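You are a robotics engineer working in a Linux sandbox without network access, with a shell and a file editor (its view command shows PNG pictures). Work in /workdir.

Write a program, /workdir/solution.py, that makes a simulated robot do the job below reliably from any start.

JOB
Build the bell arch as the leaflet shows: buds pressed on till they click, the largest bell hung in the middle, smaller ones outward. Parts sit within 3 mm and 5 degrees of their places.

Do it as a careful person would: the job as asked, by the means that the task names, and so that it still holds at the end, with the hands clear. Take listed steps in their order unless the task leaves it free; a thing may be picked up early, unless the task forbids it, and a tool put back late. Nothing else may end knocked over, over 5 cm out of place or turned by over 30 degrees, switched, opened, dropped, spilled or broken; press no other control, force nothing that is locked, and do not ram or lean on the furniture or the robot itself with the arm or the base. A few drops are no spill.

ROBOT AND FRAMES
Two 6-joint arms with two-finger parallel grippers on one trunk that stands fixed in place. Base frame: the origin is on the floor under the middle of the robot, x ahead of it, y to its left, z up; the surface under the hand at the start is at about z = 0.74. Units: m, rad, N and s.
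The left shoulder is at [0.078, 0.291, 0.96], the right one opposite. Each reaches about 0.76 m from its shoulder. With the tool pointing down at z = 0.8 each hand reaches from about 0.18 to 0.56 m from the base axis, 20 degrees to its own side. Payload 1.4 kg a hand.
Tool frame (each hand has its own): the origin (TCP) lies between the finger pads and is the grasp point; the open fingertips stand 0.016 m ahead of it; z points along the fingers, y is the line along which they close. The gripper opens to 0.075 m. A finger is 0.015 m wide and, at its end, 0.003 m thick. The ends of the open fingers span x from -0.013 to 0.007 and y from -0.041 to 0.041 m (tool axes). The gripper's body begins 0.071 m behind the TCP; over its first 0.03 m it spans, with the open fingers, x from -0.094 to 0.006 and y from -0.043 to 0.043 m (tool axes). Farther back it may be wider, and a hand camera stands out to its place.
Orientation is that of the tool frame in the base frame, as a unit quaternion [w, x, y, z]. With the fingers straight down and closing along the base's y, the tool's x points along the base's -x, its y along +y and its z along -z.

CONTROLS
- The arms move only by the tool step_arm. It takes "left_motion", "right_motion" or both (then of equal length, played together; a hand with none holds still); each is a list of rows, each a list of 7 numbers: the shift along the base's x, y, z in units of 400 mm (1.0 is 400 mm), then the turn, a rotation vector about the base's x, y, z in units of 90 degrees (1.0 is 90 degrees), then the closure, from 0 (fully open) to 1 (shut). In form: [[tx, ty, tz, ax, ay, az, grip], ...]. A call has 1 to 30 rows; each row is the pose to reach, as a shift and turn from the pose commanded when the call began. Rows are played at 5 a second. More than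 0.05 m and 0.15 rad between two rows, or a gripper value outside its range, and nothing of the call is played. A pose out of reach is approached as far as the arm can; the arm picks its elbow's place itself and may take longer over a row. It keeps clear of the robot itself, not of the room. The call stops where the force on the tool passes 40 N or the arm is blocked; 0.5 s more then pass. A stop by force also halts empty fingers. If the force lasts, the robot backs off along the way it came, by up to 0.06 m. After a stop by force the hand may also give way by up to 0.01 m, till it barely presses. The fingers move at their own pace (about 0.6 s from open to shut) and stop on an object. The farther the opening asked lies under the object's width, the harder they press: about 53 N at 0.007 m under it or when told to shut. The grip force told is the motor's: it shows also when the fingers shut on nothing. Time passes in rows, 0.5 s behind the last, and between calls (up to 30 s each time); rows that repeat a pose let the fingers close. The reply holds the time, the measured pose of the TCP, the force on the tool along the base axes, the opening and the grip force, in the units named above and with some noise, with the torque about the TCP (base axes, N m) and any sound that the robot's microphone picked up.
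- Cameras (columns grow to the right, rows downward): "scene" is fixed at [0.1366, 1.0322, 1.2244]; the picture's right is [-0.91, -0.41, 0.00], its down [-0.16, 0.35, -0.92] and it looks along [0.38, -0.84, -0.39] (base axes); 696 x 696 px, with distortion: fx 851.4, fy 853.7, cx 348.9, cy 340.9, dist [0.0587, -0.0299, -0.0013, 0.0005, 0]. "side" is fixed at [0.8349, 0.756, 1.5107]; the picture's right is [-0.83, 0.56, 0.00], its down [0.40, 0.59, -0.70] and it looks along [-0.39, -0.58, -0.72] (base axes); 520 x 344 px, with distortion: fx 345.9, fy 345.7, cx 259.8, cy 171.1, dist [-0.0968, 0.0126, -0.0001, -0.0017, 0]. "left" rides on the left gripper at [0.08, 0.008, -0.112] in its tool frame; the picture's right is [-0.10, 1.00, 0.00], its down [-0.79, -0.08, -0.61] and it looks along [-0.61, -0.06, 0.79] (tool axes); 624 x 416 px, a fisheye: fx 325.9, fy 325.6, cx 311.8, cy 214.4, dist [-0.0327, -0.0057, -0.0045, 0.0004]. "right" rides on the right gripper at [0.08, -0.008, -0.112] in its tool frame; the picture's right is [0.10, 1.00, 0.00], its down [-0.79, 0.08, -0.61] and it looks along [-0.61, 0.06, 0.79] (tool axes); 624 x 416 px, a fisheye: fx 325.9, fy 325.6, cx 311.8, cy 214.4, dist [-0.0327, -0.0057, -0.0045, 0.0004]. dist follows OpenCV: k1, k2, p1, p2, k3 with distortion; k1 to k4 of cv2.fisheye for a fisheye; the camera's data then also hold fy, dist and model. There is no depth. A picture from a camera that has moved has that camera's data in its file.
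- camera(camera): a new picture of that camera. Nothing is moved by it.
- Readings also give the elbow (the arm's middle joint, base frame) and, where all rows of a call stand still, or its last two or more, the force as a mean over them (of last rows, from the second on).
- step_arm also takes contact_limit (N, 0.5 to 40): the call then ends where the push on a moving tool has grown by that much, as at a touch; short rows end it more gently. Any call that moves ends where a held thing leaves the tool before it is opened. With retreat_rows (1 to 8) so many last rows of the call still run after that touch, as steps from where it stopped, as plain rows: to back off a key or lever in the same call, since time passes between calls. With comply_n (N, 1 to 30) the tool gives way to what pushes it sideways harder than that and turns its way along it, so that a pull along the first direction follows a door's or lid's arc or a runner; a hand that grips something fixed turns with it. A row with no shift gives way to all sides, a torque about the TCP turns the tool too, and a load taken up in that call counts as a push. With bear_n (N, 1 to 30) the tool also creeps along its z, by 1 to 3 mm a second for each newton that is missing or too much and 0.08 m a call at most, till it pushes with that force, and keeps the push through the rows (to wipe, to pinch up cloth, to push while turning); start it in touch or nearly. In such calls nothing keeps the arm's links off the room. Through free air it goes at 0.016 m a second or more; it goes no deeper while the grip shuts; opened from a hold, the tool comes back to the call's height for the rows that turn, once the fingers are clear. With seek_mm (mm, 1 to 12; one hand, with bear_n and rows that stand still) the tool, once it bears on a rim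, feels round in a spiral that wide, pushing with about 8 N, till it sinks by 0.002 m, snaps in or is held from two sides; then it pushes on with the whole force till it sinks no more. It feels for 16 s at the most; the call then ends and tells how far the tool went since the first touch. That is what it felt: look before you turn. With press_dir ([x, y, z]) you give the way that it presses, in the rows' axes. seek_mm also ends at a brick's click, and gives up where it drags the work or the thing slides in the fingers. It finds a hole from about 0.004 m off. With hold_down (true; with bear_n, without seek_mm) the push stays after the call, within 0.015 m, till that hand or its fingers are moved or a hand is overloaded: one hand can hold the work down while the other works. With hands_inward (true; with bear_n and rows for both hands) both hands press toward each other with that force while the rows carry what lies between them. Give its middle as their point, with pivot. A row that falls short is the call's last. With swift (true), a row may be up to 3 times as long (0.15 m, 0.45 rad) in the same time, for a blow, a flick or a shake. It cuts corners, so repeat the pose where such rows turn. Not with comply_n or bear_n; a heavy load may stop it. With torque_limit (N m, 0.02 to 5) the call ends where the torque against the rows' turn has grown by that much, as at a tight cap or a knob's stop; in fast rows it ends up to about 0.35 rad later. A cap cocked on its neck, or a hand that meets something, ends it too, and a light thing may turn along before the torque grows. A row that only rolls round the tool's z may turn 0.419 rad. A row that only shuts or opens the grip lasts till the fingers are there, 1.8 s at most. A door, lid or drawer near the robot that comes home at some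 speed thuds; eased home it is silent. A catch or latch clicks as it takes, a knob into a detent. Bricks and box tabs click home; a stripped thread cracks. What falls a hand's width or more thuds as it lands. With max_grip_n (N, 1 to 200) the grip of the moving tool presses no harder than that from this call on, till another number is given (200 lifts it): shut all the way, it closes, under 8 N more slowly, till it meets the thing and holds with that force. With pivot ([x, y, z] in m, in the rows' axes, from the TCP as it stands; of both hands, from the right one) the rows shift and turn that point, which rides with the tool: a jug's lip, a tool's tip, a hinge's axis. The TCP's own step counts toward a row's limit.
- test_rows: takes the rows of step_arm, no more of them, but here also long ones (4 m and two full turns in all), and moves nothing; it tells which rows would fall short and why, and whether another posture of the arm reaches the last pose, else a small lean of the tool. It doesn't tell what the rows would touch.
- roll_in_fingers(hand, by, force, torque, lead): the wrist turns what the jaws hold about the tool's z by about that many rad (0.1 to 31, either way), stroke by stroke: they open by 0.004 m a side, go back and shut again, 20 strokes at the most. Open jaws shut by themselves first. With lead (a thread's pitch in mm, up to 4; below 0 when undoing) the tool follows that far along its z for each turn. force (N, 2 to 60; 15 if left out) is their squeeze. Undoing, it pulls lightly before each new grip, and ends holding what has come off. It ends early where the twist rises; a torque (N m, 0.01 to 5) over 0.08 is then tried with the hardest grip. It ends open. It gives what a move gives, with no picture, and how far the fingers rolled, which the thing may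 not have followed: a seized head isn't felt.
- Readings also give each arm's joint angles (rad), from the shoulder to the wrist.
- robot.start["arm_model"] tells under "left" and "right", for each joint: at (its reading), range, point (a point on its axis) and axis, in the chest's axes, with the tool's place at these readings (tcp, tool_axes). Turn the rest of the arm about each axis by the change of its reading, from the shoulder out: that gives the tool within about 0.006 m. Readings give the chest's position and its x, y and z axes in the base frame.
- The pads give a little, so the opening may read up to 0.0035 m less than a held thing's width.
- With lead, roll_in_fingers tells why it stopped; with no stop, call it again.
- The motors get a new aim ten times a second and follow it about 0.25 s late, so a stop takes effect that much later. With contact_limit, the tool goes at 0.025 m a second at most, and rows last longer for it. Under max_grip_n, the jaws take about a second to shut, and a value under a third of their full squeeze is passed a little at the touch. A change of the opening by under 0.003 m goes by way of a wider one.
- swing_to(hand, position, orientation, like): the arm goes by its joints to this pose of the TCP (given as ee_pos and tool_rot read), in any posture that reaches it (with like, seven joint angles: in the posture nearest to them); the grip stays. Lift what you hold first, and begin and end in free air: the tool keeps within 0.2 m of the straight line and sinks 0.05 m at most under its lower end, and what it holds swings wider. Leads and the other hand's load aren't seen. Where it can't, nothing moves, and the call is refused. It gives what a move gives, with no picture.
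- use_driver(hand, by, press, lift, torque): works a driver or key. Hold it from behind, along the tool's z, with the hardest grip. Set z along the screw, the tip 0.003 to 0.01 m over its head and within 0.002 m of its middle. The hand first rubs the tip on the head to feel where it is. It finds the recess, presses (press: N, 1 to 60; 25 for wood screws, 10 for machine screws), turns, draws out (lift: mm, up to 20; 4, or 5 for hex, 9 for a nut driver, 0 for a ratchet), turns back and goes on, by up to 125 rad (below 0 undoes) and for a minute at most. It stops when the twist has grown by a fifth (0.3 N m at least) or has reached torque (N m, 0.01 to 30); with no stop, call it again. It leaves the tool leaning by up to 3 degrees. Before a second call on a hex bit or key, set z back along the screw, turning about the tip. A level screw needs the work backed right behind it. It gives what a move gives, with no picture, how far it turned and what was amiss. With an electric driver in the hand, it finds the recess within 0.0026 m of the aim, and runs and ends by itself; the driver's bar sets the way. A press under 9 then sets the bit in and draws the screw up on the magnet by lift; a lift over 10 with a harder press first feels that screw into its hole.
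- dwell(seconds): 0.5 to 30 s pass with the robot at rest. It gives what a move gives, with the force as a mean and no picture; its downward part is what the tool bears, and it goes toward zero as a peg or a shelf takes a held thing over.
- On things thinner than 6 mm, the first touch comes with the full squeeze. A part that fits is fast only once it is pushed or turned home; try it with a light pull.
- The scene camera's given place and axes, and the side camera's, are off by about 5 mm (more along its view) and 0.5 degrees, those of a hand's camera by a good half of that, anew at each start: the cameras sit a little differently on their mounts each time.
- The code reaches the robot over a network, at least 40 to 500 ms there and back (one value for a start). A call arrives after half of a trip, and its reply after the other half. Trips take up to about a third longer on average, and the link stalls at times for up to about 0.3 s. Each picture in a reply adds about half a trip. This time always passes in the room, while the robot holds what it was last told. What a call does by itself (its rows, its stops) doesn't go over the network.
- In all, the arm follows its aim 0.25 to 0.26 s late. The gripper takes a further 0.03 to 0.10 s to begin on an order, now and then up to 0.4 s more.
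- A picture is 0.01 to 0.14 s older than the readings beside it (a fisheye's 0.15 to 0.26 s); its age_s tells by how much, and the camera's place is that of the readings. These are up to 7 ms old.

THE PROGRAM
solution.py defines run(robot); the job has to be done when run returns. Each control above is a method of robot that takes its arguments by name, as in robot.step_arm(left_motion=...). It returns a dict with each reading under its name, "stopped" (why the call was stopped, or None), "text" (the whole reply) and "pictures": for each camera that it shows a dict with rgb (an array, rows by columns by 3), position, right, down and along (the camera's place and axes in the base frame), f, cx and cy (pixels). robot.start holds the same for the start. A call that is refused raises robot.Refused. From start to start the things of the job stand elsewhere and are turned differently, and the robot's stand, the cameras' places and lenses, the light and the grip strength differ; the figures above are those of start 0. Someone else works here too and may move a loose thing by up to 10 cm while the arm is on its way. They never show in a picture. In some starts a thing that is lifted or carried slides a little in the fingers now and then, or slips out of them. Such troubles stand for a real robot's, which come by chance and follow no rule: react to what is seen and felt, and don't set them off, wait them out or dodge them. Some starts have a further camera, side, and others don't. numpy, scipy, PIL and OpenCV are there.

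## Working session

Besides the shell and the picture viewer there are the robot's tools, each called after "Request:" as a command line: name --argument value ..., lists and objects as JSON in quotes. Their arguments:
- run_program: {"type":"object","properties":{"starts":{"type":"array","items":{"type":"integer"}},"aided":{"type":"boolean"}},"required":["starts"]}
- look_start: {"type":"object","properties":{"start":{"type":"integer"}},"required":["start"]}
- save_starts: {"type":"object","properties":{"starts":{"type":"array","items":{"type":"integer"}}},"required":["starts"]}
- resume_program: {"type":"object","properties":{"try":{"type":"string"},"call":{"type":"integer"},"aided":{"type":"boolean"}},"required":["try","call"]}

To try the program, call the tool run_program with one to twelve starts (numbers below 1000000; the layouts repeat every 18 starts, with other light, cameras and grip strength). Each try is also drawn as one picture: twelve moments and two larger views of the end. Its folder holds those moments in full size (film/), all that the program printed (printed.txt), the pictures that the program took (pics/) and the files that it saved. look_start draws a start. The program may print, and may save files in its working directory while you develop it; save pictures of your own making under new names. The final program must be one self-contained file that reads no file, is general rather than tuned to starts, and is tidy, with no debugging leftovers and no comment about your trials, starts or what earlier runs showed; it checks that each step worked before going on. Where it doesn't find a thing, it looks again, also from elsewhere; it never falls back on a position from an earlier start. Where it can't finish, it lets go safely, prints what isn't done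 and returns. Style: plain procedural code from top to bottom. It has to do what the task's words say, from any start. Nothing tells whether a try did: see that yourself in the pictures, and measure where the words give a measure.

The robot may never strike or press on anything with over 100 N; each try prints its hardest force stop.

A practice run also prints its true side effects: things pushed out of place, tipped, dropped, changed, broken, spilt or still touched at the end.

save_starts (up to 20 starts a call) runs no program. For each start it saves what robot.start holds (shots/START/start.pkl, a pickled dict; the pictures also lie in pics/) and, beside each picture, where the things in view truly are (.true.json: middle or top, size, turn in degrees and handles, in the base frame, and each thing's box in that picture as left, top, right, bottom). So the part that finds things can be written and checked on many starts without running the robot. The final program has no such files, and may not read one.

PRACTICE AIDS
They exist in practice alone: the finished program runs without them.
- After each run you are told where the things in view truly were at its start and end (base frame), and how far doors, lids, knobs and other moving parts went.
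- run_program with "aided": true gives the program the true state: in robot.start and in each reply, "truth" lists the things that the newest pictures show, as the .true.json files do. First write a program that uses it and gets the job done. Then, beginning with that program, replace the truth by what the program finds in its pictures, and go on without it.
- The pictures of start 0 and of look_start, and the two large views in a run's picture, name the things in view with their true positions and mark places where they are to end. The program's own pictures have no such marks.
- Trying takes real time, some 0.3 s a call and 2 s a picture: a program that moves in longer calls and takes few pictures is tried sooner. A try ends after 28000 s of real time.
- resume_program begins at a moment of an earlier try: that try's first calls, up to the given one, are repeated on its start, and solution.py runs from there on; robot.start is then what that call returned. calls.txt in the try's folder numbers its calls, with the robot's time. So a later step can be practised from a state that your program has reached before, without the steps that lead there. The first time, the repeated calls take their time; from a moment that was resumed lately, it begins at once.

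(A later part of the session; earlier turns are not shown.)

```bash
cd /workdir && cat src/30_paths.py src/40_fit.py src/50_arm.py
```

```text
# ---------------------------------------------------------------- clearance and paths

def finger_balls():
    rows = [(13, (-2, 4), 3), (6, (-8, 3), 3.5), (-2, (-14, -5, 3), 4), (-15, (-27, -14, 0), 6),
            (-30, (-45, -30, -15, -2), 9), (-50, (-84, -65, -45, -25, -6), 12)]
    return np.array([(x, r, z, r) for z, xs, r in rows for x in xs]) * MM


FINGER_BALLS = finger_balls()
HAND_BALLS = np.array([(x, y, -82, 18) for x in (-79, -45, -10) for y in (-27, 0, 27)]
                      + [(-44, 0, z, 33) for z in (-110, -140, -170, -200)]
                      + [(x, 0, -120, 9) for x in (0, 15, 30, 45, 60)] + [(88, 0, -120, 21)]) * MM


def arm_balls(arm, q, opening, load=None):
    """Balls (x, y, z, radius) that cover the arm, for an array of postures. load: balls in the tool frame."""
    shoulder, elbow, fourth, wrist, B, T = links(arm.base, q)
    local = np.vstack([FINGER_BALLS, FINGER_BALLS * [1, -1, 1, 1], HAND_BALLS] + ([] if load is None else [load]))
    spread = np.sign(local[:, 1]) * (np.arange(len(local)) < 2 * len(FINGER_BALLS)) * np.reshape(opening, (-1, 1)) / 2
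    centres = [local[:, :3] @ T[:, :3, :3].transpose(0, 2, 1) + T[:, None, :3, 3] + spread[..., None] * T[:, None, :3, 1]]
    radii = [local[:, 3]]
    for a, b, shares, radius in ((shoulder, elbow, (0.6, 0.8, 1.0), 0.045), (elbow, fourth, (0.25, 0.5, 0.75, 1.0), 0.04),
                                 (wrist, wrist + B[:, :, 0], (0.07,), 0.043)):
        centres.append(a[:, None] + np.array(shares)[:, None] * (b - a)[:, None])
        radii.append(np.full(len(shares), radius))
    return np.concatenate(centres, 1), np.concatenate(radii)


def solid(T, centre, half, radius=0.0):
    """A box (three half sizes) or an upright cylinder (radius, half height), grown by radius and given in the frame T."""
    return T[:3, :3], apply(T, centre), np.asarray(half, float), radius


def gaps(centres, radii, solids):
    """The least distance between any ball and any solid, for each posture."""
    least = np.full(len(centres), 0.2)
    if not len(centres):
        return least
    low, high = centres.min((0, 1)) - 0.1, centres.max((0, 1)) + 0.1
    for R, centre, half, radius in solids:
        reach = np.abs(R) @ half[[0, -2, -1]] + radius
        if np.any(centre + reach < low) or np.any(centre - reach > high):
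            continue
        out = np.abs((centres - centre) @ R)
        out = (out if len(half) == 3 else np.stack([np.hypot(out[..., 0], out[..., 1]), out[..., 2]], -1)) - half
        distance = np.linalg.norm(np.maximum(out, 0), axis=-1) + np.minimum(out.max(-1), 0)
        least = np.minimum(least, (distance - radii).min(1) - radius)
    return least


def clearance(arm, q, solids, opening, load=None):
    """Room round the arm for an array of postures; -1 where a posture cannot be taken."""
    q = np.atleast_2d(q)
    room = np.full(len(q), -1.0)
    valid = joint_room(arm, q) >= 0
    room[valid] = gaps(*arm_balls(arm, q[valid], opening, load), solids)
    return room


def fixed_solids(hand):
    """The robot's own stand and mast, and the foot of this arm."""
    base = frame()
    return [solid(base, (0, 0, 0.835), (0.162, 0.48, 0.03)),
            solid(base, (-0.07, 0, 1.2), (0, 0, 0.4), 0.05),
            solid(arm_base(hand), (0, 0, -0.04), (0, 0, 0.04), 0.05)]


def joint_line(a, b, step=0.03):
    count = int(np.ceil(np.abs((b - a) * [1.5, 1.5, 1.3, 0.9, 0.8, 0.5]).max() / step)) + 1
    return np.linspace(a, b, max(count, 2))


def plan_path(arm, start, goal, solids, opening, load=None, margin=0.025):
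    """Corner postures of a clear way from start to goal, or None. Near its ends it may pass as close as they lie."""
    ends = np.array([start, goal])
    end_room = np.minimum(gaps(*arm_balls(arm, ends, opening, load), solids) - 0.002, margin)
    end_tcp = tool_pose(arm.base, ends)[:, :3, 3]

    def free(a, b):
        q = joint_line(a, b)
        away = np.linalg.norm(tool_pose(arm.base, q)[:, None, :3, 3] - end_tcp, axis=-1)
        need = np.minimum((end_room + 0.25 * away).min(1), margin)
        return np.all(gaps(*arm_balls(arm, q, opening, load), solids) >= need)

    def raised(q):
        T = tool_pose(arm.base, q)
        inward = unit((arm.base - T)[:3, 3] * [1, 1, 0])
        shifts = [h * UP + back * inward for h in (0.06, 0.12, 0.2) for back in (0.0, 0.07)]
        options = solve_joints(arm.base, np.array([shifted(T, s) for s in shifts]))
        return [q] + [o for o in options if joint_room(arm, o) > 0 and free(q, o)]

    if free(start, goal):
        return [start, goal]
    pairs = sorted(((a, b) for bs in [raised(goal)] for a in raised(start) for b in bs),
                   key=lambda ab: np.abs(ab[0] - start).sum() + np.abs(ab[0] - ab[1]).sum() + np.abs(ab[1] - goal).sum())
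    for a, b in pairs:
        if free(a, b):
            return [start, a, b, goal]
    rng = np.random.default_rng(0)
    trees = [[[start]] + [[start, a] for a, _ in pairs[-1:]], [[goal]] + [[goal, b] for _, b in pairs[-1:]]]
    low, high = [-1.4, -0.7, 0.7, 0.0, -0.9, -1.9], [1.4, 0.9, 2.1, 1.5, 0.9, 1.9]
    for attempt in range(500):
        grow, other = trees[attempt % 2], trees[1 - attempt % 2]
        aim = rng.uniform(low, high)
        branch = min(grow, key=lambda way: np.linalg.norm(way[-1] - aim))
        aim = branch[-1] + (aim - branch[-1]) * rng.uniform(0.1, 0.6)
        if not free(branch[-1], aim):
            continue
        grow.append(branch + [aim])
        meet = min(other, key=lambda way: np.linalg.norm(way[-1] - aim))
        if free(aim, meet[-1]):
            way = (grow[-1] + meet[::-1])[::1 - 2 * (attempt % 2)]
            short = [0]
            while short[-1] < len(way) - 1:
                short.append(next(k for k in range(len(way) - 1, short[-1], -1)
                                  if k == short[-1] + 1 or free(way[short[-1]], way[k])))
            return [way[k] for k in short]
    return None


def timed(arm, corners, speed=1.0):
    """One posture for each row along the corners, slower at every corner."""
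    rows = []
    for a, b in zip(corners[:-1], corners[1:]):
        if np.abs(b - a).max() < 1e-6:
            continue
        q = joint_line(a, b)
        T = tool_pose(arm.base, q)
        shift = np.linalg.norm(np.diff(T[:, :3, 3], axis=0), axis=1)
        swing = np.linalg.norm(rotvec(T[1:, :3, :3] @ T[:-1, :3, :3].transpose(0, 2, 1)), axis=1)
        length = np.r_[0, np.cumsum(np.maximum(np.maximum(shift / 0.042, swing / 0.135), np.abs(q[1] - q[0]).max() / 0.16))]
        steps = np.r_[0.5, np.ones(max(int(np.ceil(length[-1] / speed - 1)), 0)), 0.5]
        share = np.interp(np.cumsum(steps) / steps.sum() * length[-1], length, np.linspace(0, 1, len(q)))
        rows += list(a + share[:, None] * (b - a))
    return rows


# ---------------------------------------------------------------- pictures and fitting shapes to them

def project(lens, points):
    """Pixels of points given in a camera's own frame."""
    x, y, z = np.moveaxis(points, -1, 0)
    k = lens["dist"]
    if lens["model"] == "fisheye":
        radius = np.hypot(x, y) + 1e-12
        angle = np.minimum(np.arctan2(radius, z), 1.4)
        scale = angle * np.polyval([k[3], k[2], k[1], k[0], 1], angle ** 2) / radius
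        u, v = scale * x, scale * y
    else:
        z = np.maximum(z, np.hypot(x, y) + 1e-9)
        x, y = x / z, y / z
        square = x * x + y * y
        scale = np.polyval([k[4], k[1], k[0], 1], square)
        u = x * scale + 2 * k[2] * x * y + k[3] * (square + 2 * x * x)
        v = y * scale + k[2] * (square + 2 * y * y) + 2 * k[3] * x * y
    return np.stack([lens["f"] * u + lens["cx"], lens["fy"] * v + lens["cy"]], -1)


def pixel_ray(lens, pixel):
    """The direction, in a fisheye camera's frame, that a pixel looks along."""
    K = np.array([[lens["f"], 0, lens["cx"]], [0, lens["fy"], lens["cy"]], [0, 0, 1]])
    return unit(np.r_[cv2.fisheye.undistortPoints(np.array([[pixel]], float), K, np.array(lens["dist"][:4], float)).ravel(), 1])


def camera_pose(picture):
    u, _, v = np.linalg.svd(np.array([picture["right"], picture["down"], picture["along"]]).T)
    return frame(u @ v, picture["position"])


def sigmoid(x):
    return 0.5 + 0.5 * np.tanh(x / 2)


def make_view(picture, cast=(1.0, 1.0, 1.0)):
    """A picture with maps of how much each pixel looks like brass, felt and wood."""
    rgb = picture["rgb"].astype(np.float32) / np.float32(cast)
    logs = np.log(cv2.GaussianBlur(rgb, (0, 0), 0.9) + 4)
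    red, yellow = logs[..., 0] - logs[..., 1], logs[..., 1] - logs[..., 2]
    brass = sigmoid((yellow - 1.1 * red - 0.16) / 0.05) * sigmoid((yellow - 0.2) / 0.05)
    felt = sigmoid((-0.02 - red - yellow) / 0.04)
    wood = sigmoid((red - 0.07) / 0.03) * (1 - brass)
    rosewood = wood * sigmoid((0.8 * red - yellow) / 0.04)
    rows, columns = np.indices(red.shape)
    usable = np.zeros(red.shape, bool)
    usable[3:-3, 3:-3] = True
    if picture["model"] == "fisheye":
        usable &= (np.hypot(columns - picture["cx"], rows - picture["cy"]) < 0.97 * picture["f"]) & (rows < picture["cy"] + 0.28 * picture["f"])
    return {"lens": {key: picture[key] for key in ("f", "fy", "cx", "cy", "dist", "model")}, "T": camera_pose(picture),
            "rgb": cv2.GaussianBlur(rgb, (0, 0), 0.5), "stuff": np.dstack([wood, brass, felt]), "rosewood": rosewood, "usable": usable}


def pick(image, pixels):
    u, v = np.moveaxis(np.round(pixels).astype(int), -1, 0)
    return image[np.clip(v, 0, image.shape[0] - 1), np.clip(u, 0, image.shape[1] - 1)]


def in_picture(view, pixels):
    return pick(view["usable"], pixels)


def pixels_of(view, points):
    return project(view["lens"], apply(inverse(view["T"]), points))


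def sample(image, pixels):
    pixels = pixels.astype(np.float32)
    return cv2.remap(image, pixels[..., 0], pixels[..., 1], cv2.INTER_LINEAR, borderMode=cv2.BORDER_REPLICATE)


def outline(shape, eye):
    """Edge points of a shape as seen from eye, their outward normals and what lies inside them."""
    edges = shape["edges"]
    ray = edges[:, :3] - eye
    front_a, front_b = (ray * edges[:, 6:9]).sum(1) < 0, (ray * edges[:, 9:12]).sum(1) < 0
    stuff = np.where(front_a != front_b, edges[:, 15], np.where(front_a, edges[:, 16], -1))
    edges, ray = edges[stuff >= 0], ray[stuff >= 0]
    normal = unit(np.cross(edges[:, 3:6], ray))
    parts = [(edges[:, :3], normal * np.sign((normal * edges[:, 12:15]).sum(1, keepdims=True) + 1e-12), stuff[stuff >= 0])]
    radius, height, out, up, stuff = shape["cones"].T
    cosine = (out * radius + up * (height - eye[2])) / (out * np.hypot(eye[0], eye[1]) + 1e-12)
    seen = np.abs(cosine) < 1
    wires = shape["wires"]
    across = np.cross(wires[:, 3:6], unit(wires[:, :3] - eye))
    broad = np.linalg.norm(across, axis=1) > 0.35
    for side in (-1, 1):
        angle = np.arctan2(eye[1], eye[0]) + side * np.arccos(cosine[seen])
        way = np.c_[np.cos(angle), np.sin(angle)]
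        parts.append((np.c_[way * radius[seen, None], height[seen]], np.c_[way * out[seen, None], up[seen]], stuff[seen]))
        normal = side * unit(across[broad])
        parts.append((wires[broad, :3] + normal * wires[broad, 6:], normal, np.full(len(normal), BRASS)))
    points, normals, stuff = (np.concatenate(column) for column in zip(*parts))
    return points, normals, stuff.astype(int)


def hidden(points, shape, T, level):
    """Which points (camera frame) lie behind a shape at T: behind its core for level 2, or near it for level 1."""
    back = inverse(T)
    start = apply(back, points)
    length = np.linalg.norm(points, axis=1)
    way = (back[:3, 3] - start) / length[:, None] + 1e-9
    a, b = (shape["low"] - start) / way, (shape["high"] - start) / way
    enter, leave = np.maximum(np.minimum(a, b).max(1), 0.003 if level == 1 else 0.0015), np.minimum(np.maximum(a, b).min(1), length)
    result = leave > enter
    if result.any():
        steps = enter[result, None] + (leave - enter)[result, None] * np.linspace(0, 1, 40) ** 1.3
        cells = np.round((start[result, None] + steps[..., None] * way[result, None] - shape["low"]) / shape["cell"]).astype(int)
        result[result] = shape["grid"][tuple(np.moveaxis(np.clip(cells, 0, np.array(shape["grid"].shape) - 1), -1, 0))].max(1) >= level
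    return result


def visible_outline(view, shape, T, screens, spacing=3.0):
    """Evenly spaced outline points of a shape at T (camera frame) that the picture shows."""
    points, normals, stuff = outline(shape, inverse(T)[:3, 3])
    points, normals = apply(T, points), normals @ T[:3, :3].T
    pixels = project(view["lens"], points)
    keep = np.flatnonzero(in_picture(view, pixels) & (points[:, 2] > 0.02))
    if "grid" in shape:
        keep = keep[~hidden(points[keep], shape, T, 2)]
    cell = np.c_[pixels[keep] // spacing, normals[keep, :2] > 0] @ [1, 1e3, 1e6, 2e6]
    keep = keep[np.sort(np.unique(cell, return_index=True)[1])]
    for other, place in screens:
        keep = keep[~hidden(points[keep], other, place, 1)]
    return points[keep], normals[keep], stuff[keep], pixels[keep]


def measure(view, shape, T, screens, reach, spacing=3.0):
    """Search the picture across each outline point, up to reach pixels, for edges of the right kind."""
    points, normals, stuff, pixels = visible_outline(view, shape, T, screens, spacing)
    if len(points) < 4:
        return None
    way = unit(project(view["lens"], points + 1e-5 * np.cross(normals, unit(points))) - pixels)
    across = way[:, ::-1] * [1, -1]
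    gain = ((project(view["lens"], points + 1e-5 * normals) - pixels) * across).sum(1, keepdims=True) / 1e-5
    across, gain = across * np.sign(gain), np.abs(gain)
    steps = np.arange(-int(reach) - 3, int(reach) + 4)
    line = pixels[:, None] + steps[:, None] * across[:, None]
    rgb = sum(sample(view["rgb"], line + shift * way[:, None]) for shift in (-1.2, 0, 1.2)) / 3
    change = rgb[:, 3:-1] - rgb[:, 1:-3]
    mean = cv2.blur(rgb, (7, 1))[:, 2:-2] + 10
    level = np.linalg.norm(mean, axis=-1)
    light = (change * mean).sum(-1) / level ** 2
    hue = np.linalg.norm(change - light[..., None] * mean, axis=-1) / level
    contrast = np.hypot(light, 2.5 * hue)
    kinds = sample(view["stuff"], line)
    inside, outside = np.maximum(kinds[:, :-4], kinds[:, 1:-3]), kinds[:, 4:]
    gates = [inside[..., WOOD] * (1 - 0.3 * outside[..., WOOD]), inside[..., BRASS] * (1 - 0.8 * outside[..., BRASS]),
             inside[..., FELT] * (1 - outside[..., FELT]), light > 0,
             (1 - kinds[:, :-4, BRASS]) * np.where(light > 0, 1, 0.5), 0.6 * inside[..., WOOD] * outside[..., WOOD],
             (1 - inside[..., WOOD]) * outside[..., WOOD] * (light < 0)]
    gate = np.stack(gates)[stuff, np.arange(len(stuff))]
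    before, here, after = ((contrast * level)[:, k:k + len(steps) - 6] for k in range(3))
    strength = (here >= before) * (here > after) * (contrast ** 2 / (contrast ** 2 + 0.12 ** 2) * (0.1 + 0.9 * gate))[:, 1:-1]
    strength *= in_picture(view, line[:, 3:-3])
    offset = steps[3:-3] + 0.5 * (before - after) / np.minimum(before - 2 * here + after, -1e-6)
    best = np.argsort(-strength, axis=1)[:, :5]
    return {"offset": np.take_along_axis(offset, best, 1), "strength": np.take_along_axis(strength, best, 1), "stuff": stuff,
            "slope": gain * np.c_[normals, np.cross(points, normals)], "pixels": pixels, "across": across, "points": points}


def support(found, shift, width):
    """How well the edges that were found agree with the outline shifted by so many pixels."""
    return found["strength"] * np.exp(-0.5 * np.minimum(((found["offset"] - shift[..., None]) / width) ** 2, 60))


def fit(targets, place, spread, start=None, reaches=(10, 4, 2), guesses=0, spacing=3.0):
    """Find the numbers x for which the shapes, at place(x) in their cameras' frames, lie on the pictures' edges.

    targets lists (view, shape, screens), and spread says how far from zero each number is expected to lie.
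    Returns x, the share of the outline that was matched, the number of outline points and x's uncertainty.
    """
    spread = np.asarray(spread, float)
    x = np.zeros(len(spread)) if start is None else np.array(start, float)
    result = {"x": x, "match": 0.0, "count": 0, "doubt": spread}
    for stage, reach in enumerate(reaches):
        poses = np.array(place(x))
        moves = np.array([place(x + step) for step in np.diag(spread * 1e-3)]) @ inverse(poses)
        twists = np.concatenate([moves[..., :3, 3], moves[..., [2, 0, 1], [1, 2, 0]]], -1) * 1e3
        seen = [(k, measure(view, shape, poses[k], screens, reach, spacing)) for k, (view, shape, screens) in enumerate(targets)]
        seen = [(k, m) for k, m in seen if m is not None]
        if not seen:
            return dict(result, match=0.0, count=0)
        slope = np.vstack([m["slope"] @ twists[:, k].T for k, m in seen])
        found = {key: np.concatenate([m[key] for _, m in seen]) for key in ("offset", "strength", "stuff")}
        here, step, width = x / spread, np.zeros(len(x)), max(reach / 2.5, 0.8)
        if guesses and stage == 0:
            trials = np.random.default_rng(0).normal(size=(guesses, len(x)))
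            trials *= np.minimum(1, 0.6 * reach / np.sqrt(((trials @ slope.T) ** 2).mean(1) + 1e-9))[:, None]
            trials[0] = 0
            width = max(reach / 5, 1.0)
            merit = np.log(0.1 + support(found, trials @ slope.T, width).sum(-1)).sum(1) - 0.5 * ((here + trials) ** 2).sum(1)
            step = trials[np.argmax(merit)]
        for width in np.geomspace(width, max(reach / 6, 0.7), 8):
            weights = support(found, slope @ step, width)
            total = weights.sum(1)
            trust = total / (total + 0.15) / (0.5 + 0.5 * width ** 2)
            aim = (weights * found["offset"]).sum(1) / (total + 1e-30)
            stiffness = slope.T @ (trust[:, None] * slope) + np.eye(len(x))
            step = np.linalg.solve(stiffness, slope.T @ (trust * aim) - here)
        x = x + step * spread
        matched = support(found, slope @ step, 1.0).max(1)[found["stuff"] != CREASE]
        result = {"x": x, "match": float(matched.mean()) if len(matched) else 0.0, "count": len(matched),
                  "doubt": spread * np.sqrt(np.diag(np.linalg.inv(stiffness)))}
    return result


def nudged(T, x, pivot=(0.0, 0.0, 0.0)):
    """T shifted by x[:3] and turned by x[3:6] about its own point pivot, along the axes that T is given in."""
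    R, centre = rotation(x[3:6]), apply(T, pivot)
    return frame(R @ T[:3, :3], centre + x[:3] + R @ (T[:3, 3] - centre))


# ---------------------------------------------------------------- driving an arm
# A joint rests short of its command by its friction, and its link lies off its reading by an offset,
# by a sag under the arm's weight and by the play of its gear. The readings are true near the ready posture.

FRICTION = np.array([0.25, 0.85, 0.8, 0.7, 0.65, 0.55]) * DEG
GEAR_PLAY = np.array([0.15, 0.03, 0.05, 0.06, 0.08, 0.08]) * DEG
USUAL_OFFSETS, USUAL_SAG = np.array([0, 0.21, -0.1, -0.87, 0, 0]) * DEG, np.array([0, 0.03, 0.24, 0.25, 0.8, 0]) * DEG
READY = solve_joints(frame(), frame(TOOL_DOWN, (0.24, 0, 0.02)))
ERROR_SPREAD = np.r_[np.array([0.4, 0.25, 0.5, 3, 1.2, 2.2]) * DEG, 1.3 * MM, 1.0 * MM, 0.6 * MM, 0.3 * DEG, 1.0 * DEG]
FULL_OPENING = 0.075


def read_joints(reply, hand):
    q, s = reply[hand + "_joint angles"], SIDE[hand]
    return np.array([-s * q[0], q[1], q[3], q[4], s * (q[5] - np.pi / 2), s * q[6]])


def with_errors(arm, errors):
    """A copy of the arm with these joint offsets, shift of the base and extra sag of the wrist."""
    shift = (tool_pose(frame(), READY) - tool_pose(frame(), READY + errors[:6]))[:3, 3] + errors[6:9] + 0.0052 * UP
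    base = frame(turn(1, -1.0 * DEG), arm_base(arm.hand)[:3, 3] + shift)
    return SimpleNamespace(**dict(vars(arm), base=base, offsets=USUAL_OFFSETS + errors[:6], sag=USUAL_SAG + np.r_[0, 0, 0, errors[9:], 0]))


def new_arm(reply, hand):
    read, picture = read_joints(reply, hand), reply["pictures"][hand]
    grey = picture["rgb"][360:400, 260:360].mean((0, 1))
    arm = SimpleNamespace(hand=hand, cast=grey / grey.mean(), read=read, lead=np.zeros(6), side=np.zeros(6), asked=FULL_OPENING,
                          mount=inverse(tool_pose(arm_base(hand), read)) @ camera_pose(picture),
                          opening=reply[hand + "_gripper_width"], force=np.zeros(3), held=None, grasp=None)
    return with_errors(arm, np.zeros(len(ERROR_SPREAD)))


def link_angles(arm, read, side):
    return read + arm.offsets + arm.sag * gravity_torques(read) - GEAR_PLAY * side


def posture(arm):
    return link_angles(arm, arm.read, arm.side)


def pose(arm):
    return tool_pose(arm.base, posture(arm))


def play_side(side, change):
    return np.clip(side + change / GEAR_PLAY, -1, 1)


def commands(arm, postures):
    """The joint commands under which the links pass through these postures."""
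    rows, before, side, lead = [], posture(arm), arm.side, arm.lead
    for q in postures:
        moving = np.abs(q - before) > 0.02 * DEG
        side, lead = np.where(moving, np.sign(q - before), side), np.where(moving, np.sign(q - before) * FRICTION, lead)
        read = q
        for _ in range(3):
            read = read + q - link_angles(arm, read, side)
        rows.append(read + lead)
        before = np.where(moving, q, before)
    return np.array(rows)


def motion_rows(arm, aims):
    start, T = tool_pose(arm_base(arm.hand), arm.read + arm.lead), tool_pose(arm_base(arm.hand), aims)
    return np.c_[(T[:, :3, 3] - start[:3, 3]) / 0.4, rotvec(T[:, :3, :3] @ start[:3, :3].T) / (np.pi / 2),
                 np.full(len(T), np.clip(1 - arm.asked / FULL_OPENING, 0, 1))].tolist()


def take_readings(arm, reply, aims, whole):
    """Follow the joints' friction and play through the commands that were played."""
    read = read_joints(reply, arm.hand)
    if not whole:
        aims = aims[:np.argmin(np.abs(aims - read).max(1))]
    guess, way = arm.read, np.zeros(6)
    for aim in aims:
        change = np.clip(guess, aim - FRICTION, aim + FRICTION) - guess
        guess, way = guess + change, np.where(np.abs(change) > 0.01 * DEG, np.sign(change), way)
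        arm.side = play_side(arm.side, change)
    travelled = np.abs(guess - arm.read) > 2.5 * DEG
    arm.side = np.where(travelled, arm.side, play_side(arm.side, read - guess))
    way = np.where(travelled | (np.abs(read - arm.read) < 0.1 * DEG), way * travelled, np.sign(read - arm.read))
    rest = np.clip(aims[-1] - read, -FRICTION, FRICTION) if whole else np.zeros(6)
    arm.lead = np.where((way != 0) & whole, way * FRICTION, rest)
    arm.read, arm.opening = read, reply[arm.hand + "_gripper_width"]
    arm.force = np.array(reply[arm.hand + "_ft_force"])


def play(job, arm, postures, **options):
    """Take the arm through these postures, one a row. Returns the last reply, with "whole" set if none was cut short."""
    postures = list(postures)
    while True:
        aims = commands(arm, postures[:30])
        reply = job.robot.step_arm(**{arm.hand + "_motion": motion_rows(arm, aims)}, **options)
        whole = not reply["stopped"] and not any(" hand " in key for key in reply)
        take_readings(arm, reply, aims, whole)
        postures = postures[30:]
        if not whole or not postures:
            return dict(reply, whole=whole)


def set_fingers(job, arm, opening, **options):
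    arm.asked = opening
    return play(job, arm, [posture(arm)], **options)


def settle(job, arm, T, tolerance=0.0007, point=(0.0, 0.0, 0.0), turn_weight=0.03):
    """Bring a point of the tool exactly to where it lies in T, stirring as few joints as will do."""
    for _ in range(5):
        q = posture(arm)
        now, near = tool_pose(arm.base, q), tool_pose(arm.base, q + 1e-4 * np.eye(6))
        miss = np.r_[apply(T, point) - apply(now, point), turn_weight * rotvec(T[:3, :3] @ now[:3, :3].T)]
        slope = np.c_[near[:, :3, :3] @ point + near[:, :3, 3] - apply(now, point),
                      turn_weight * rotvec(near[:, :3, :3] @ now[:3, :3].T)].T / 1e-4
        noise = np.linalg.norm(slope, axis=0) * np.array([0.1, 0.05, 0.05, 0.07, 0.07, 0.5]) * DEG
        best, change = np.linalg.norm(miss), None
        if np.linalg.norm(miss[:3]) < tolerance and np.linalg.norm(miss[3:]) < 1.5 * tolerance:
            return True
        for joints in (list(c) for count in range(1, 7) for c in combinations(range(6), count)):
            steps = np.linalg.solve(slope[:, joints].T @ slope[:, joints] + 1e-5 * np.eye(len(joints)), slope[:, joints].T @ miss)
            left = np.linalg.norm(np.r_[miss - slope[:, joints] @ steps, noise[joints]])
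            if left < best:
                best, change = left, np.eye(6)[:, joints] @ steps
        if change is None:
            return True
        if not play(job, arm, timed(arm, [q, q + change], 0.5) + [q + change])["whole"]:
            return False
    return np.linalg.norm(apply(T, point) - apply(pose(arm), point)) < 3 * tolerance
```

```bash
cd /workdir && cat src/60_look.py src/65_find.py
```

```text
# ---------------------------------------------------------------- looking, and finding the arms' errors

def other_arm(job, arm):
    return job.arms[HANDS[1 - HANDS.index(arm.hand)]]


def finger_places(mount, opening):
    return [inverse(mount) @ frame(p=(0, side * opening / 2, 0)) for side in (1, -1)]


def hand_view(job, arm, picture):
    """A hand's picture with the camera's true pose, the fingers that screen it, and the other arm masked out."""
    view = make_view(picture, arm.cast)
    view.update(hand=arm.hand, read=arm.read, side=arm.side, opening=arm.opening, T=pose(arm) @ arm.mount)
    view["fingers"] = list(zip((job.shapes["finger_a"], job.shapes["finger_b"]), finger_places(arm.mount, arm.opening)))
    other = other_arm(job, arm)
    centres, radii = arm_balls(other, posture(other)[None], other.opening)
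    mask = view["usable"].astype(np.uint8)
    for centre, radius in zip(apply(inverse(view["T"]), centres[0]), radii):
        if centre[2] > 0:
            size = 1.15 * picture["f"] * (radius + 0.008) / np.linalg.norm(centre)
            cv2.circle(mask, tuple(project(view["lens"], centre).astype(int).tolist()), int(size), 0, -1)
    view["usable"] = mask > 0
    for shape, T in view["fingers"]:
        cv2.fillConvexPoly(mask, cv2.convexHull(project(view["lens"], apply(T, shape["edges"][:, :3])).astype(np.int32)), 0)
    view["clear"] = cv2.erode(mask, np.ones((7, 7), np.uint8)) > 0
    return view


def take_view(job, arm):
    return hand_view(job, arm, job.robot.camera(camera=arm.hand)["pictures"][arm.hand])


def calibrate_mount(job, arm, views):
    """Where the camera sits on the hand, from the outline of the fingers."""
    targets = [(view, shape, []) for view in views for shape, _ in view["fingers"]]
    found = fit(targets, lambda x: [T for view in views for T in finger_places(nudged(arm.mount, x), view["opening"])],
                [0.003] * 3 + [0.005] * 3, reaches=(18, 8, 4, 2, 2), guesses=400)
    arm.mount = nudged(arm.mount, found["x"])
    for view in views:
        view["fingers"] = [(shape, T) for (shape, _), T in zip(view["fingers"], finger_places(arm.mount, view["opening"]))]


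GROUND_LOW, GROUND_CELL, GROUND_CELLS = np.array([0.1, -0.6]), 0.004, (190, 390)


def ground_points(height):
    x, y = GROUND_LOW[:, None, None] + GROUND_CELL * np.indices(GROUND_CELLS)
    return np.stack([x, y, np.broadcast_to(height, x.shape)], -1)


def votes(views, points, value):
    """The mean of value(view) at these points over the views that show them, nearer views counting more, and its weight."""
    total, weight = np.zeros(points.shape[:-1]), np.zeros(points.shape[:-1])
    for view in views:
        pixels = pixels_of(view, points)
        share = pick(view["clear"], pixels) * np.minimum(0.4 / np.linalg.norm(points - view["T"][:3, 3], axis=-1), 1.0) ** 3
        total, weight = total + share * pick(value(view), pixels), weight + share
    return total / (weight + 0.05), weight


def best_rectangles(image, half, yaws, border=0.02):
    """For each yaw, the score and place of the rectangle that stands out most from its border in a ground map."""
    reach = int((np.hypot(*half) + border) / GROUND_CELL) + 2
    cells = np.moveaxis(np.indices((2 * reach + 1,) * 2) - reach, 0, -1) * GROUND_CELL
    results = []
    for yaw in yaws:
        out = (np.abs(cells @ turn(2, yaw)[:2, :2]) - half).max(-1)
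        inside, ring = out < 0, (out >= 0) & (out < border)
        score = cv2.filter2D(image.astype(np.float32), -1, (inside / inside.sum() - ring / ring.sum()).astype(np.float32),
                             borderType=cv2.BORDER_CONSTANT)
        spot = np.array(np.unravel_index(np.argmax(score), score.shape))
        results.append((score.max(), *(GROUND_LOW + GROUND_CELL * spot), yaw))
    return sorted(results, reverse=True)


def calibrate_arms(job, views):
    """The board's place and both arms' errors, from the outline of the felt in all views."""
    felt, _ = votes(views, ground_points(FELT_TOP), lambda view: view["stuff"][..., FELT])
    _, x0, y0, yaw0 = best_rectangles(felt, np.array(FELT_HALF) * MM, np.arange(-30, 31, 3) * DEG, 0.04)[0]

    def arms(x):
        return {hand: with_errors(job.arms[hand], errors) for hand, errors in zip(HANDS, x[3:].reshape(2, -1))}

    def cameras(arms):
        return np.array([tool_pose(arm.base, link_angles(arm, view["read"], view["side"])) @ arm.mount
                         for view in views for arm in [arms[view["hand"]]]])

    def board(x):
        return flat_frame(x0 + x[0], y0 + x[1], FELT_TOP, yaw0 + x[2])

    targets = [(view, job.shapes["board"], view["fingers"]) for view in views]
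    found = fit(targets, lambda x: inverse(cameras(arms(x))) @ board(x), 0.3 * np.r_[0.03, 0.03, 0.1, ERROR_SPREAD, ERROR_SPREAD],
                reaches=(60, 40, 20, 10, 5, 3), spacing=8.0)
    job.arms, job.board = arms(found["x"]), board(found["x"])
    for view, T in zip(views, cameras(job.arms)):
        view["T"] = T
    return found["match"]


# ---------------------------------------------------------------- finding the things

KIT = {"plinth": 1, "lintel": 1, "post": 2, "bud": 2, "large": 1, "medium": 2, "small": 2, "tiny": 2}
MIDDLE = {"plinth": 20, "lintel": 15, "post": 80, "bud": 15, "large": 18, "medium": 15, "small": 13, "tiny": 11, "leaflet": 0}


def new_thing(kind, T):
    return SimpleNamespace(kind=kind, T=T, placed=False, match=0.0)


def things_of(job, kind):
    return [thing for thing in job.things if thing.kind == kind]


def others(job, *some):
    return [thing for thing in job.things if not any(thing is one for one in some)]


def middle_of(thing):
    return apply(thing.T, MIDDLE[thing.kind] * MM * UP)


def on_board(job, points, margin=0.0):
    return np.all(np.abs(apply(inverse(job.board), points)[..., :2]) < np.array(FELT_HALF) * MM + 0.005 + margin, -1)


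def ground_height(job, points):
    height = np.where(on_board(job, points), FELT_TOP, TABLE_TOP)
    for plinth in things_of(job, "plinth"):
        over = np.all(np.abs(apply(inverse(plinth.T), points)[..., :2]) < np.array(PLINTH_TOP) * MM / 2, -1)
        height = np.where(over, plinth.T[2, 3] + 0.035, height)
    return height


def screens(job, view, thing):
    """The fingers and the other things, in the camera's frame."""
    back = inverse(view["T"])
    return view["fingers"] + [(job.shapes[other.kind], back @ other.T) for other in others(job, thing)]


def best_views(views, point, count):
    """Near views from differing directions that have this point in their clear part."""
    showing, chosen = [view for view in views if pick(view["clear"], pixels_of(view, point))], []

    def cost(view):
        ray = view["T"][:3, 3] - point
        likeness = max([unit(ray) @ unit(other["T"][:3, 3] - point) for other in chosen] + [0.8])
        return np.linalg.norm(ray) + likeness

    while showing and len(chosen) < count:
        chosen.append(showing.pop(int(np.argmin([cost(view) for view in showing]))))
    return chosen


def match_shape(job, thing, T, views, spread, reaches=(8, 4, 2), guesses=0, spacing=3.0):
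    """Fit a thing's pose to some views, starting from T. Each view's aim may be a little off."""
    pivot = MIDDLE[thing.kind] * MM * UP
    backs = [inverse(view["T"]) for view in views]
    wobble = [0.003] * 2 * len(views) if len(views) > 1 else []

    def place(x):
        moved, aims = nudged(T, x, pivot), np.r_[x[6:], 0, 0].reshape(-1, 2)
        return [frame(turn(0, a) @ turn(1, b)) @ back @ moved for back, (a, b) in zip(backs, aims)]

    targets = [(view, job.shapes[thing.kind], screens(job, view, thing)) for view in views]
    found = fit(targets, place, np.r_[spread, wobble], reaches=reaches, guesses=guesses, spacing=spacing)
    return dict(found, T=nudged(T, found["x"], pivot), kind=thing.kind)


def best_match(tries):
    return max(tries, key=lambda found: found["match"], default=None)


def find_leaflet(job, views):
    points = ground_points(TABLE_TOP + 0.01)
    paper, _ = votes(views, points, lambda view: (1 - view["stuff"][..., WOOD]) * (view["rgb"][..., 2] > 0.6 * np.percentile(view["rgb"][..., 2], 97)))
    paper *= ~on_board(job, points, 0.01) & (points[..., 0] > job.board[0, 3]) & on_board(job, points, 0.25)
    front = (paper > 0.3) * (np.cumsum(paper > 0.3, 0) * GROUND_CELL < 0.05)
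    leaflet, tries = new_thing("leaflet", None), []
    for _, x, y, yaw in best_rectangles(front, np.array([0.025, LEAFLET[0] * MM / 2]), np.arange(-30, 31, 5) * DEG, 0.05)[:4]:
        T = flat_frame(x, y, TABLE_TOP, yaw) @ frame(p=(-0.025, 0, 0))
        facing = [view for view in views if view["T"][0, 3] < T[0, 3]]
        tries.append(match_shape(job, leaflet, T, facing, [0.03, 0.04, 1e-4, 1e-4, 1e-4, 0.1], (40, 20, 8, 4), 300, 8.0))
    leaflet.T = max(tries, key=lambda found: found["match"] * found["count"])["T"]
    job.things.append(leaflet)


def find_long_thing(job, views, kind):
    """The plinth or the lintel, from a bar of rosewood in the ground map."""
    half, height, stances = {"plinth": ((0.056, 0.2), 0.778, [frame()]),
                             "lintel": ((0.016, 0.19), 0.778, [frame(p=(0, 0, 0.006)), frame(turn(1, np.pi / 2), (-0.011, 0, 0.011))])}[kind]
    points = ground_points(height)
    wood, _ = votes(views, points, lambda view: view["rosewood"])
    for other in job.things:
        if other.kind in ("plinth", "leaflet"):
            local, shape = apply(inverse(other.T), points)[..., :2], job.shapes[other.kind]
            wood[np.all((local > shape["low"][:2]) & (local < shape["high"][:2]), -1)] = 0
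    thing, tries = new_thing(kind, None), []
    for _, x, y, yaw in best_rectangles(wood, np.array(half), np.arange(0, 180, 3) * DEG, 0.015)[:2]:
        near = sorted(views, key=lambda view: np.linalg.norm(view["T"][:2, 3] - (x - 0.1, y)))[:7]
        for T in (flat_frame(x, y, FELT_TOP, yaw + flip) @ stance for flip in (0, np.pi) for stance in stances):
            spread = [0.008, 0.01, 0.004] + list(0.04 * np.abs(T[:3, 0]) + 0.04 * np.abs(T[:3, 1]) + 0.03 * UP)
            tries.append(match_shape(job, thing, T, near, spread, (14, 8, 4, 2), 200, 5.0))
    for shift in 0.007 * circle(1, 4)[0]:
        T = best_match(tries)["T"] @ frame(p=shift)
        tries.append(match_shape(job, thing, T, near, [0.003] * 3 + [0.01] * 3, (4, 3, 2), 0, 5.0))
    if best_match(tries)["match"] > 0.4:
        add_thing(job, best_match(tries))


def without_known_wood(job, view):
    """The view with the wooden things that are known already taken out of its clear part."""
    wood = np.zeros(view["clear"].shape, np.uint8)
    for thing in things_of(job, "plinth") + things_of(job, "lintel") + things_of(job, "post"):
        skin = job.shapes[thing.kind]["skin"]
        for piece in (skin[np.abs(skin[:, 1] - y) < 0.06] for y in np.unique(np.round(skin[:, 1], 1))):
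            cv2.fillConvexPoly(wood, cv2.convexHull(pixels_of(view, apply(thing.T, piece)).astype(np.int32)), 1)
    return dict(view, clear=view["clear"] & ((wood == 0) | (view["stuff"][..., BRASS] > 0.5)))


def find_standing_posts(job, views):
    """Posts on their pegs, from slim columns of rosewood."""
    points = np.array([ground_points(height) for height in (0.795, 0.82, 0.845)])
    wood = votes([without_known_wood(job, view) for view in views], points, lambda view: view["rosewood"])[0]
    column = np.sort([cv2.GaussianBlur(layer, (0, 0), 1.5) - 0.8 * cv2.blur(layer, (15, 15)) for layer in wood], 0)[:2].mean(0)
    column *= on_board(job, points[0], 0.3)
    for _ in range(8):
        spot = points[0][np.unravel_index(np.argmax(column), column.shape)]
        column[np.linalg.norm(points[0] - spot, axis=-1) < 0.025] = 0
        T = flat_frame(*spot[:2], ground_height(job, spot), 0.0)
        near = best_views(views, apply(T, 0.08 * UP), 4)
        if near and "post" in missing(job):
            found = match_shape(job, new_thing("post", None), T, near, resting_spread(T, 0.008), (12, 6, 3, 2), 100)
            if found["match"] > 0.45 and found["count"] > 60:
                add_thing(job, found)


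def stances_of(kind):
    """Ways in which a small thing may stand, lie or lean, with a cost for the rarer ones."""
    lying = 105 if kind in BELLS else 90
    step = 5 if kind == "post" else 15
    tilts = [(0, 0.0)] + [(tilt, 0.25) for tilt in (35, 50, 65, 78, 130)] + [(lying, 0.0)]
    turns = [(turn(2, yaw) @ turn(1, tilt * DEG), cost) for tilt, cost in tilts for yaw in np.arange(0, 360 if tilt else 1, step) * DEG]
    return np.array([R for R, _ in turns]), np.array([cost for _, cost in turns])


def rough_poses(job, views, kind, eye, ray):
    """The poses with their brass on this ray whose volume the views fill best with the right colour."""
    shape, (R, cost) = job.shapes[kind], stances_of(kind)
    brass = (np.mean(POST_BAND) if kind == "post" else MIDDLE[kind] + 2) * MM * UP
    above = ((brass - shape["skin"]) @ R[:, 2].T).max(0)
    poses, costs = [], []
    for ground in (TABLE_TOP, FELT_TOP, FELT_TOP + 0.035):
        spot = eye + ray * ((ground + above - eye[2]) / ray[2])[:, None]
        spot += (0.011 if kind == "post" else 0.0) * unit(ray * [1, 1, 0]) * np.abs(R[:, 2, 2:])
        beside = spot[:, None] + 0.012 * circle(1, 4)[0]
        keep = np.any(np.abs(ground_height(job, beside) - ground) < 0.01, 1)
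        poses.append(frame(R, spot - R @ brass)[keep])
        costs.append(cost[keep])
    poses, costs = np.concatenate(poses), np.concatenate(costs)
    if not len(poses):
        return []
    points = shape["core"] @ poses[:, :3, :3].transpose(0, 2, 1) + poses[:, None, :3, 3]
    if kind == "post":
        flanks = points + 0.022 * unit(np.cross(poses[:, None, :3, 2], ray)) * np.sign(shape["core"][:, :1])
        score = (votes(views, points, lambda view: view["rosewood"])[0] - votes(views, flanks, lambda view: view["rosewood"])[0]).mean(1)
    else:
        filled, weight = votes(views, points, lambda view: view["stuff"][..., BRASS])
        score = ((2 * filled - 1) * np.minimum(weight / 0.2, 1)).mean(1)
    score, standing = score - 0.3 * costs, poses[:, 2, 2] > 0.99
    best = [np.flatnonzero(group)[np.argmax(score[group])] for group in (standing, ~standing & (costs == 0), costs > 0) if group.any()]
    return [(score[k] * shape["area"], kind, poses[k]) for k in best if score[k] > 0.05]


def resting_spread(T, shift, yaw=0.2):
    """How far a resting thing's pose may be off: one that stands can hardly tilt."""
    tilt = 0.008 if T[2, 2] > 0.99 else 0.12
    return [shift, shift, 0.002, tilt, tilt, yaw]


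def settled_match(job, thing, T, views, shift, reaches, guesses):
    """Fit a thing that rests on something. Poses in which it could not rest by itself count for less."""
    found = match_shape(job, thing, T, views, resting_spread(T, shift), reaches, guesses)
    T = found["T"]
    if 0.95 < T[2, 2] < 0.995:
        upright = nudged(T, np.r_[0, 0, 0, np.cross(T[:3, 2], UP)], MIDDLE[thing.kind] * MM * UP)
        return best_match([dict(found, match=found["match"] - 0.05), match_shape(job, thing, upright, views, resting_spread(upright, shift), reaches)])
    return dict(found, match=found["match"] - 0.04 * (not (T[2, 2] > 0.99 or -0.35 < T[2, 2] < 0.1)))


def turn_ring(job, found, views):
    """Try a bell's ring in all directions and keep the best."""
    thing = new_thing(found["kind"], None)
    turned = [found["T"] @ frame(turn(2, yaw)) for yaw in np.arange(0, 180, 30) * DEG]
    return best_match([settled_match(job, thing, T, views, 0.002, (4, 2, 2), 0) for T in turned])


def identify(job, views, view, pixel, kinds):
    """The small thing that best explains a patch of brass at this pixel, or None."""
    eye, ray = view["T"][:3, 3], view["T"][:3, :3] @ pixel_ray(view["lens"], pixel)
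    spot = eye + ray * (FELT_TOP + 0.01 - eye[2]) / ray[2]
    near = [view] + [other for other in best_views(views, spot, 4) if other is not view][:3]
    rough = sorted((guess for kind in kinds for guess in rough_poses(job, near, kind, eye, ray)), key=lambda guess: -guess[0])
    rough = [guess for guess in rough if guess[1] != "post"][:7] + [guess for guess in rough if guess[1] == "post"]
    tries = [settled_match(job, new_thing(kind, None), T, near, 0.005, (10, 5, 3, 2), 100) for _, kind, T in rough]
    tries = sorted((found for found in tries if found["count"] > 25), key=lambda found: -found["match"])[:2]
    tries = [turn_ring(job, found, near) if found["kind"] in BELLS and found["match"] > 0.3 else found for found in tries]
    return best_match(tries)


def brass_patches(job, view):
    """Middles and sizes (square mm) of the patches of brass that may lie on the table."""
    count, _, stats, middles = cv2.connectedComponentsWithStats(((view["stuff"][..., BRASS] > 0.5) & view["clear"]).astype(np.uint8))
    for pixel, area in zip(middles[1:], stats[1:, cv2.CC_STAT_AREA]):
        ray = view["T"][:3, :3] @ pixel_ray(view["lens"], pixel)
        distance = (FELT_TOP + 0.01 - view["T"][2, 3]) / min(ray[2], -1e-3)
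        size = area * (distance / view["lens"]["f"] / MM) ** 2
        spot = view["T"][:3, 3] + distance * ray
        if area > 12 and 50 < size < 4000 and distance < 0.75 and on_board(job, spot, 0.3):
            yield distance, pixel, spot


def explained(job, view, spot):
    """Whether a known thing lies on the way from the camera to this spot."""
    point = apply(inverse(view["T"]), spot)[None]
    return any(hidden(point * (1.0 if thing.kind == "leaflet" else 1.12), job.shapes[thing.kind], inverse(view["T"]) @ thing.T, 1)[0]
               for thing in job.things if thing.kind != "plinth")


def missing(job):
    return [kind for kind, count in KIT.items() if len(things_of(job, kind)) < count]


def add_thing(job, found):
    thing = new_thing(found["kind"], found["T"])
    thing.match = found["match"]
    apart = all(np.linalg.norm(middle_of(other) - middle_of(thing)) > 0.02 for other in job.things)
    x, y, z = apply(inverse(things_of(job, "leaflet")[0].T), middle_of(thing)) / MM
    printed = abs(y) < LEAFLET[0] / 2 and x > z * LEAFLET[1] / LEAFLET[2] - 6
    if apart and not printed and thing.kind in missing(job):
        job.things.append(thing)


def find_things(job, views):
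    """Add to the known things those of the missing ones that these views show."""
    for kind in ("plinth", "lintel"):
        if kind in missing(job):
            find_long_thing(job, views, kind)
    if "post" in missing(job):
        find_standing_posts(job, views)
    views = [without_known_wood(job, view) for view in views]
    patches = sorted(((*patch, view) for view in views for patch in brass_patches(job, view)), key=lambda patch: patch[0])
    doubtful = []
    for _, pixel, spot, view in patches:
        if set(missing(job)) - {"plinth", "lintel"} and not explained(job, view, spot):
            found = identify(job, views, view, pixel, list(KIT)[2:])
            if found and found["match"] > 0.5:
                add_thing(job, found)
            elif found and found["match"] > (0.3 if found["kind"] == "post" else 0.38):
                doubtful.append(found)
    for found in sorted(doubtful, key=lambda found: -found["match"]):
        add_thing(job, found)
```

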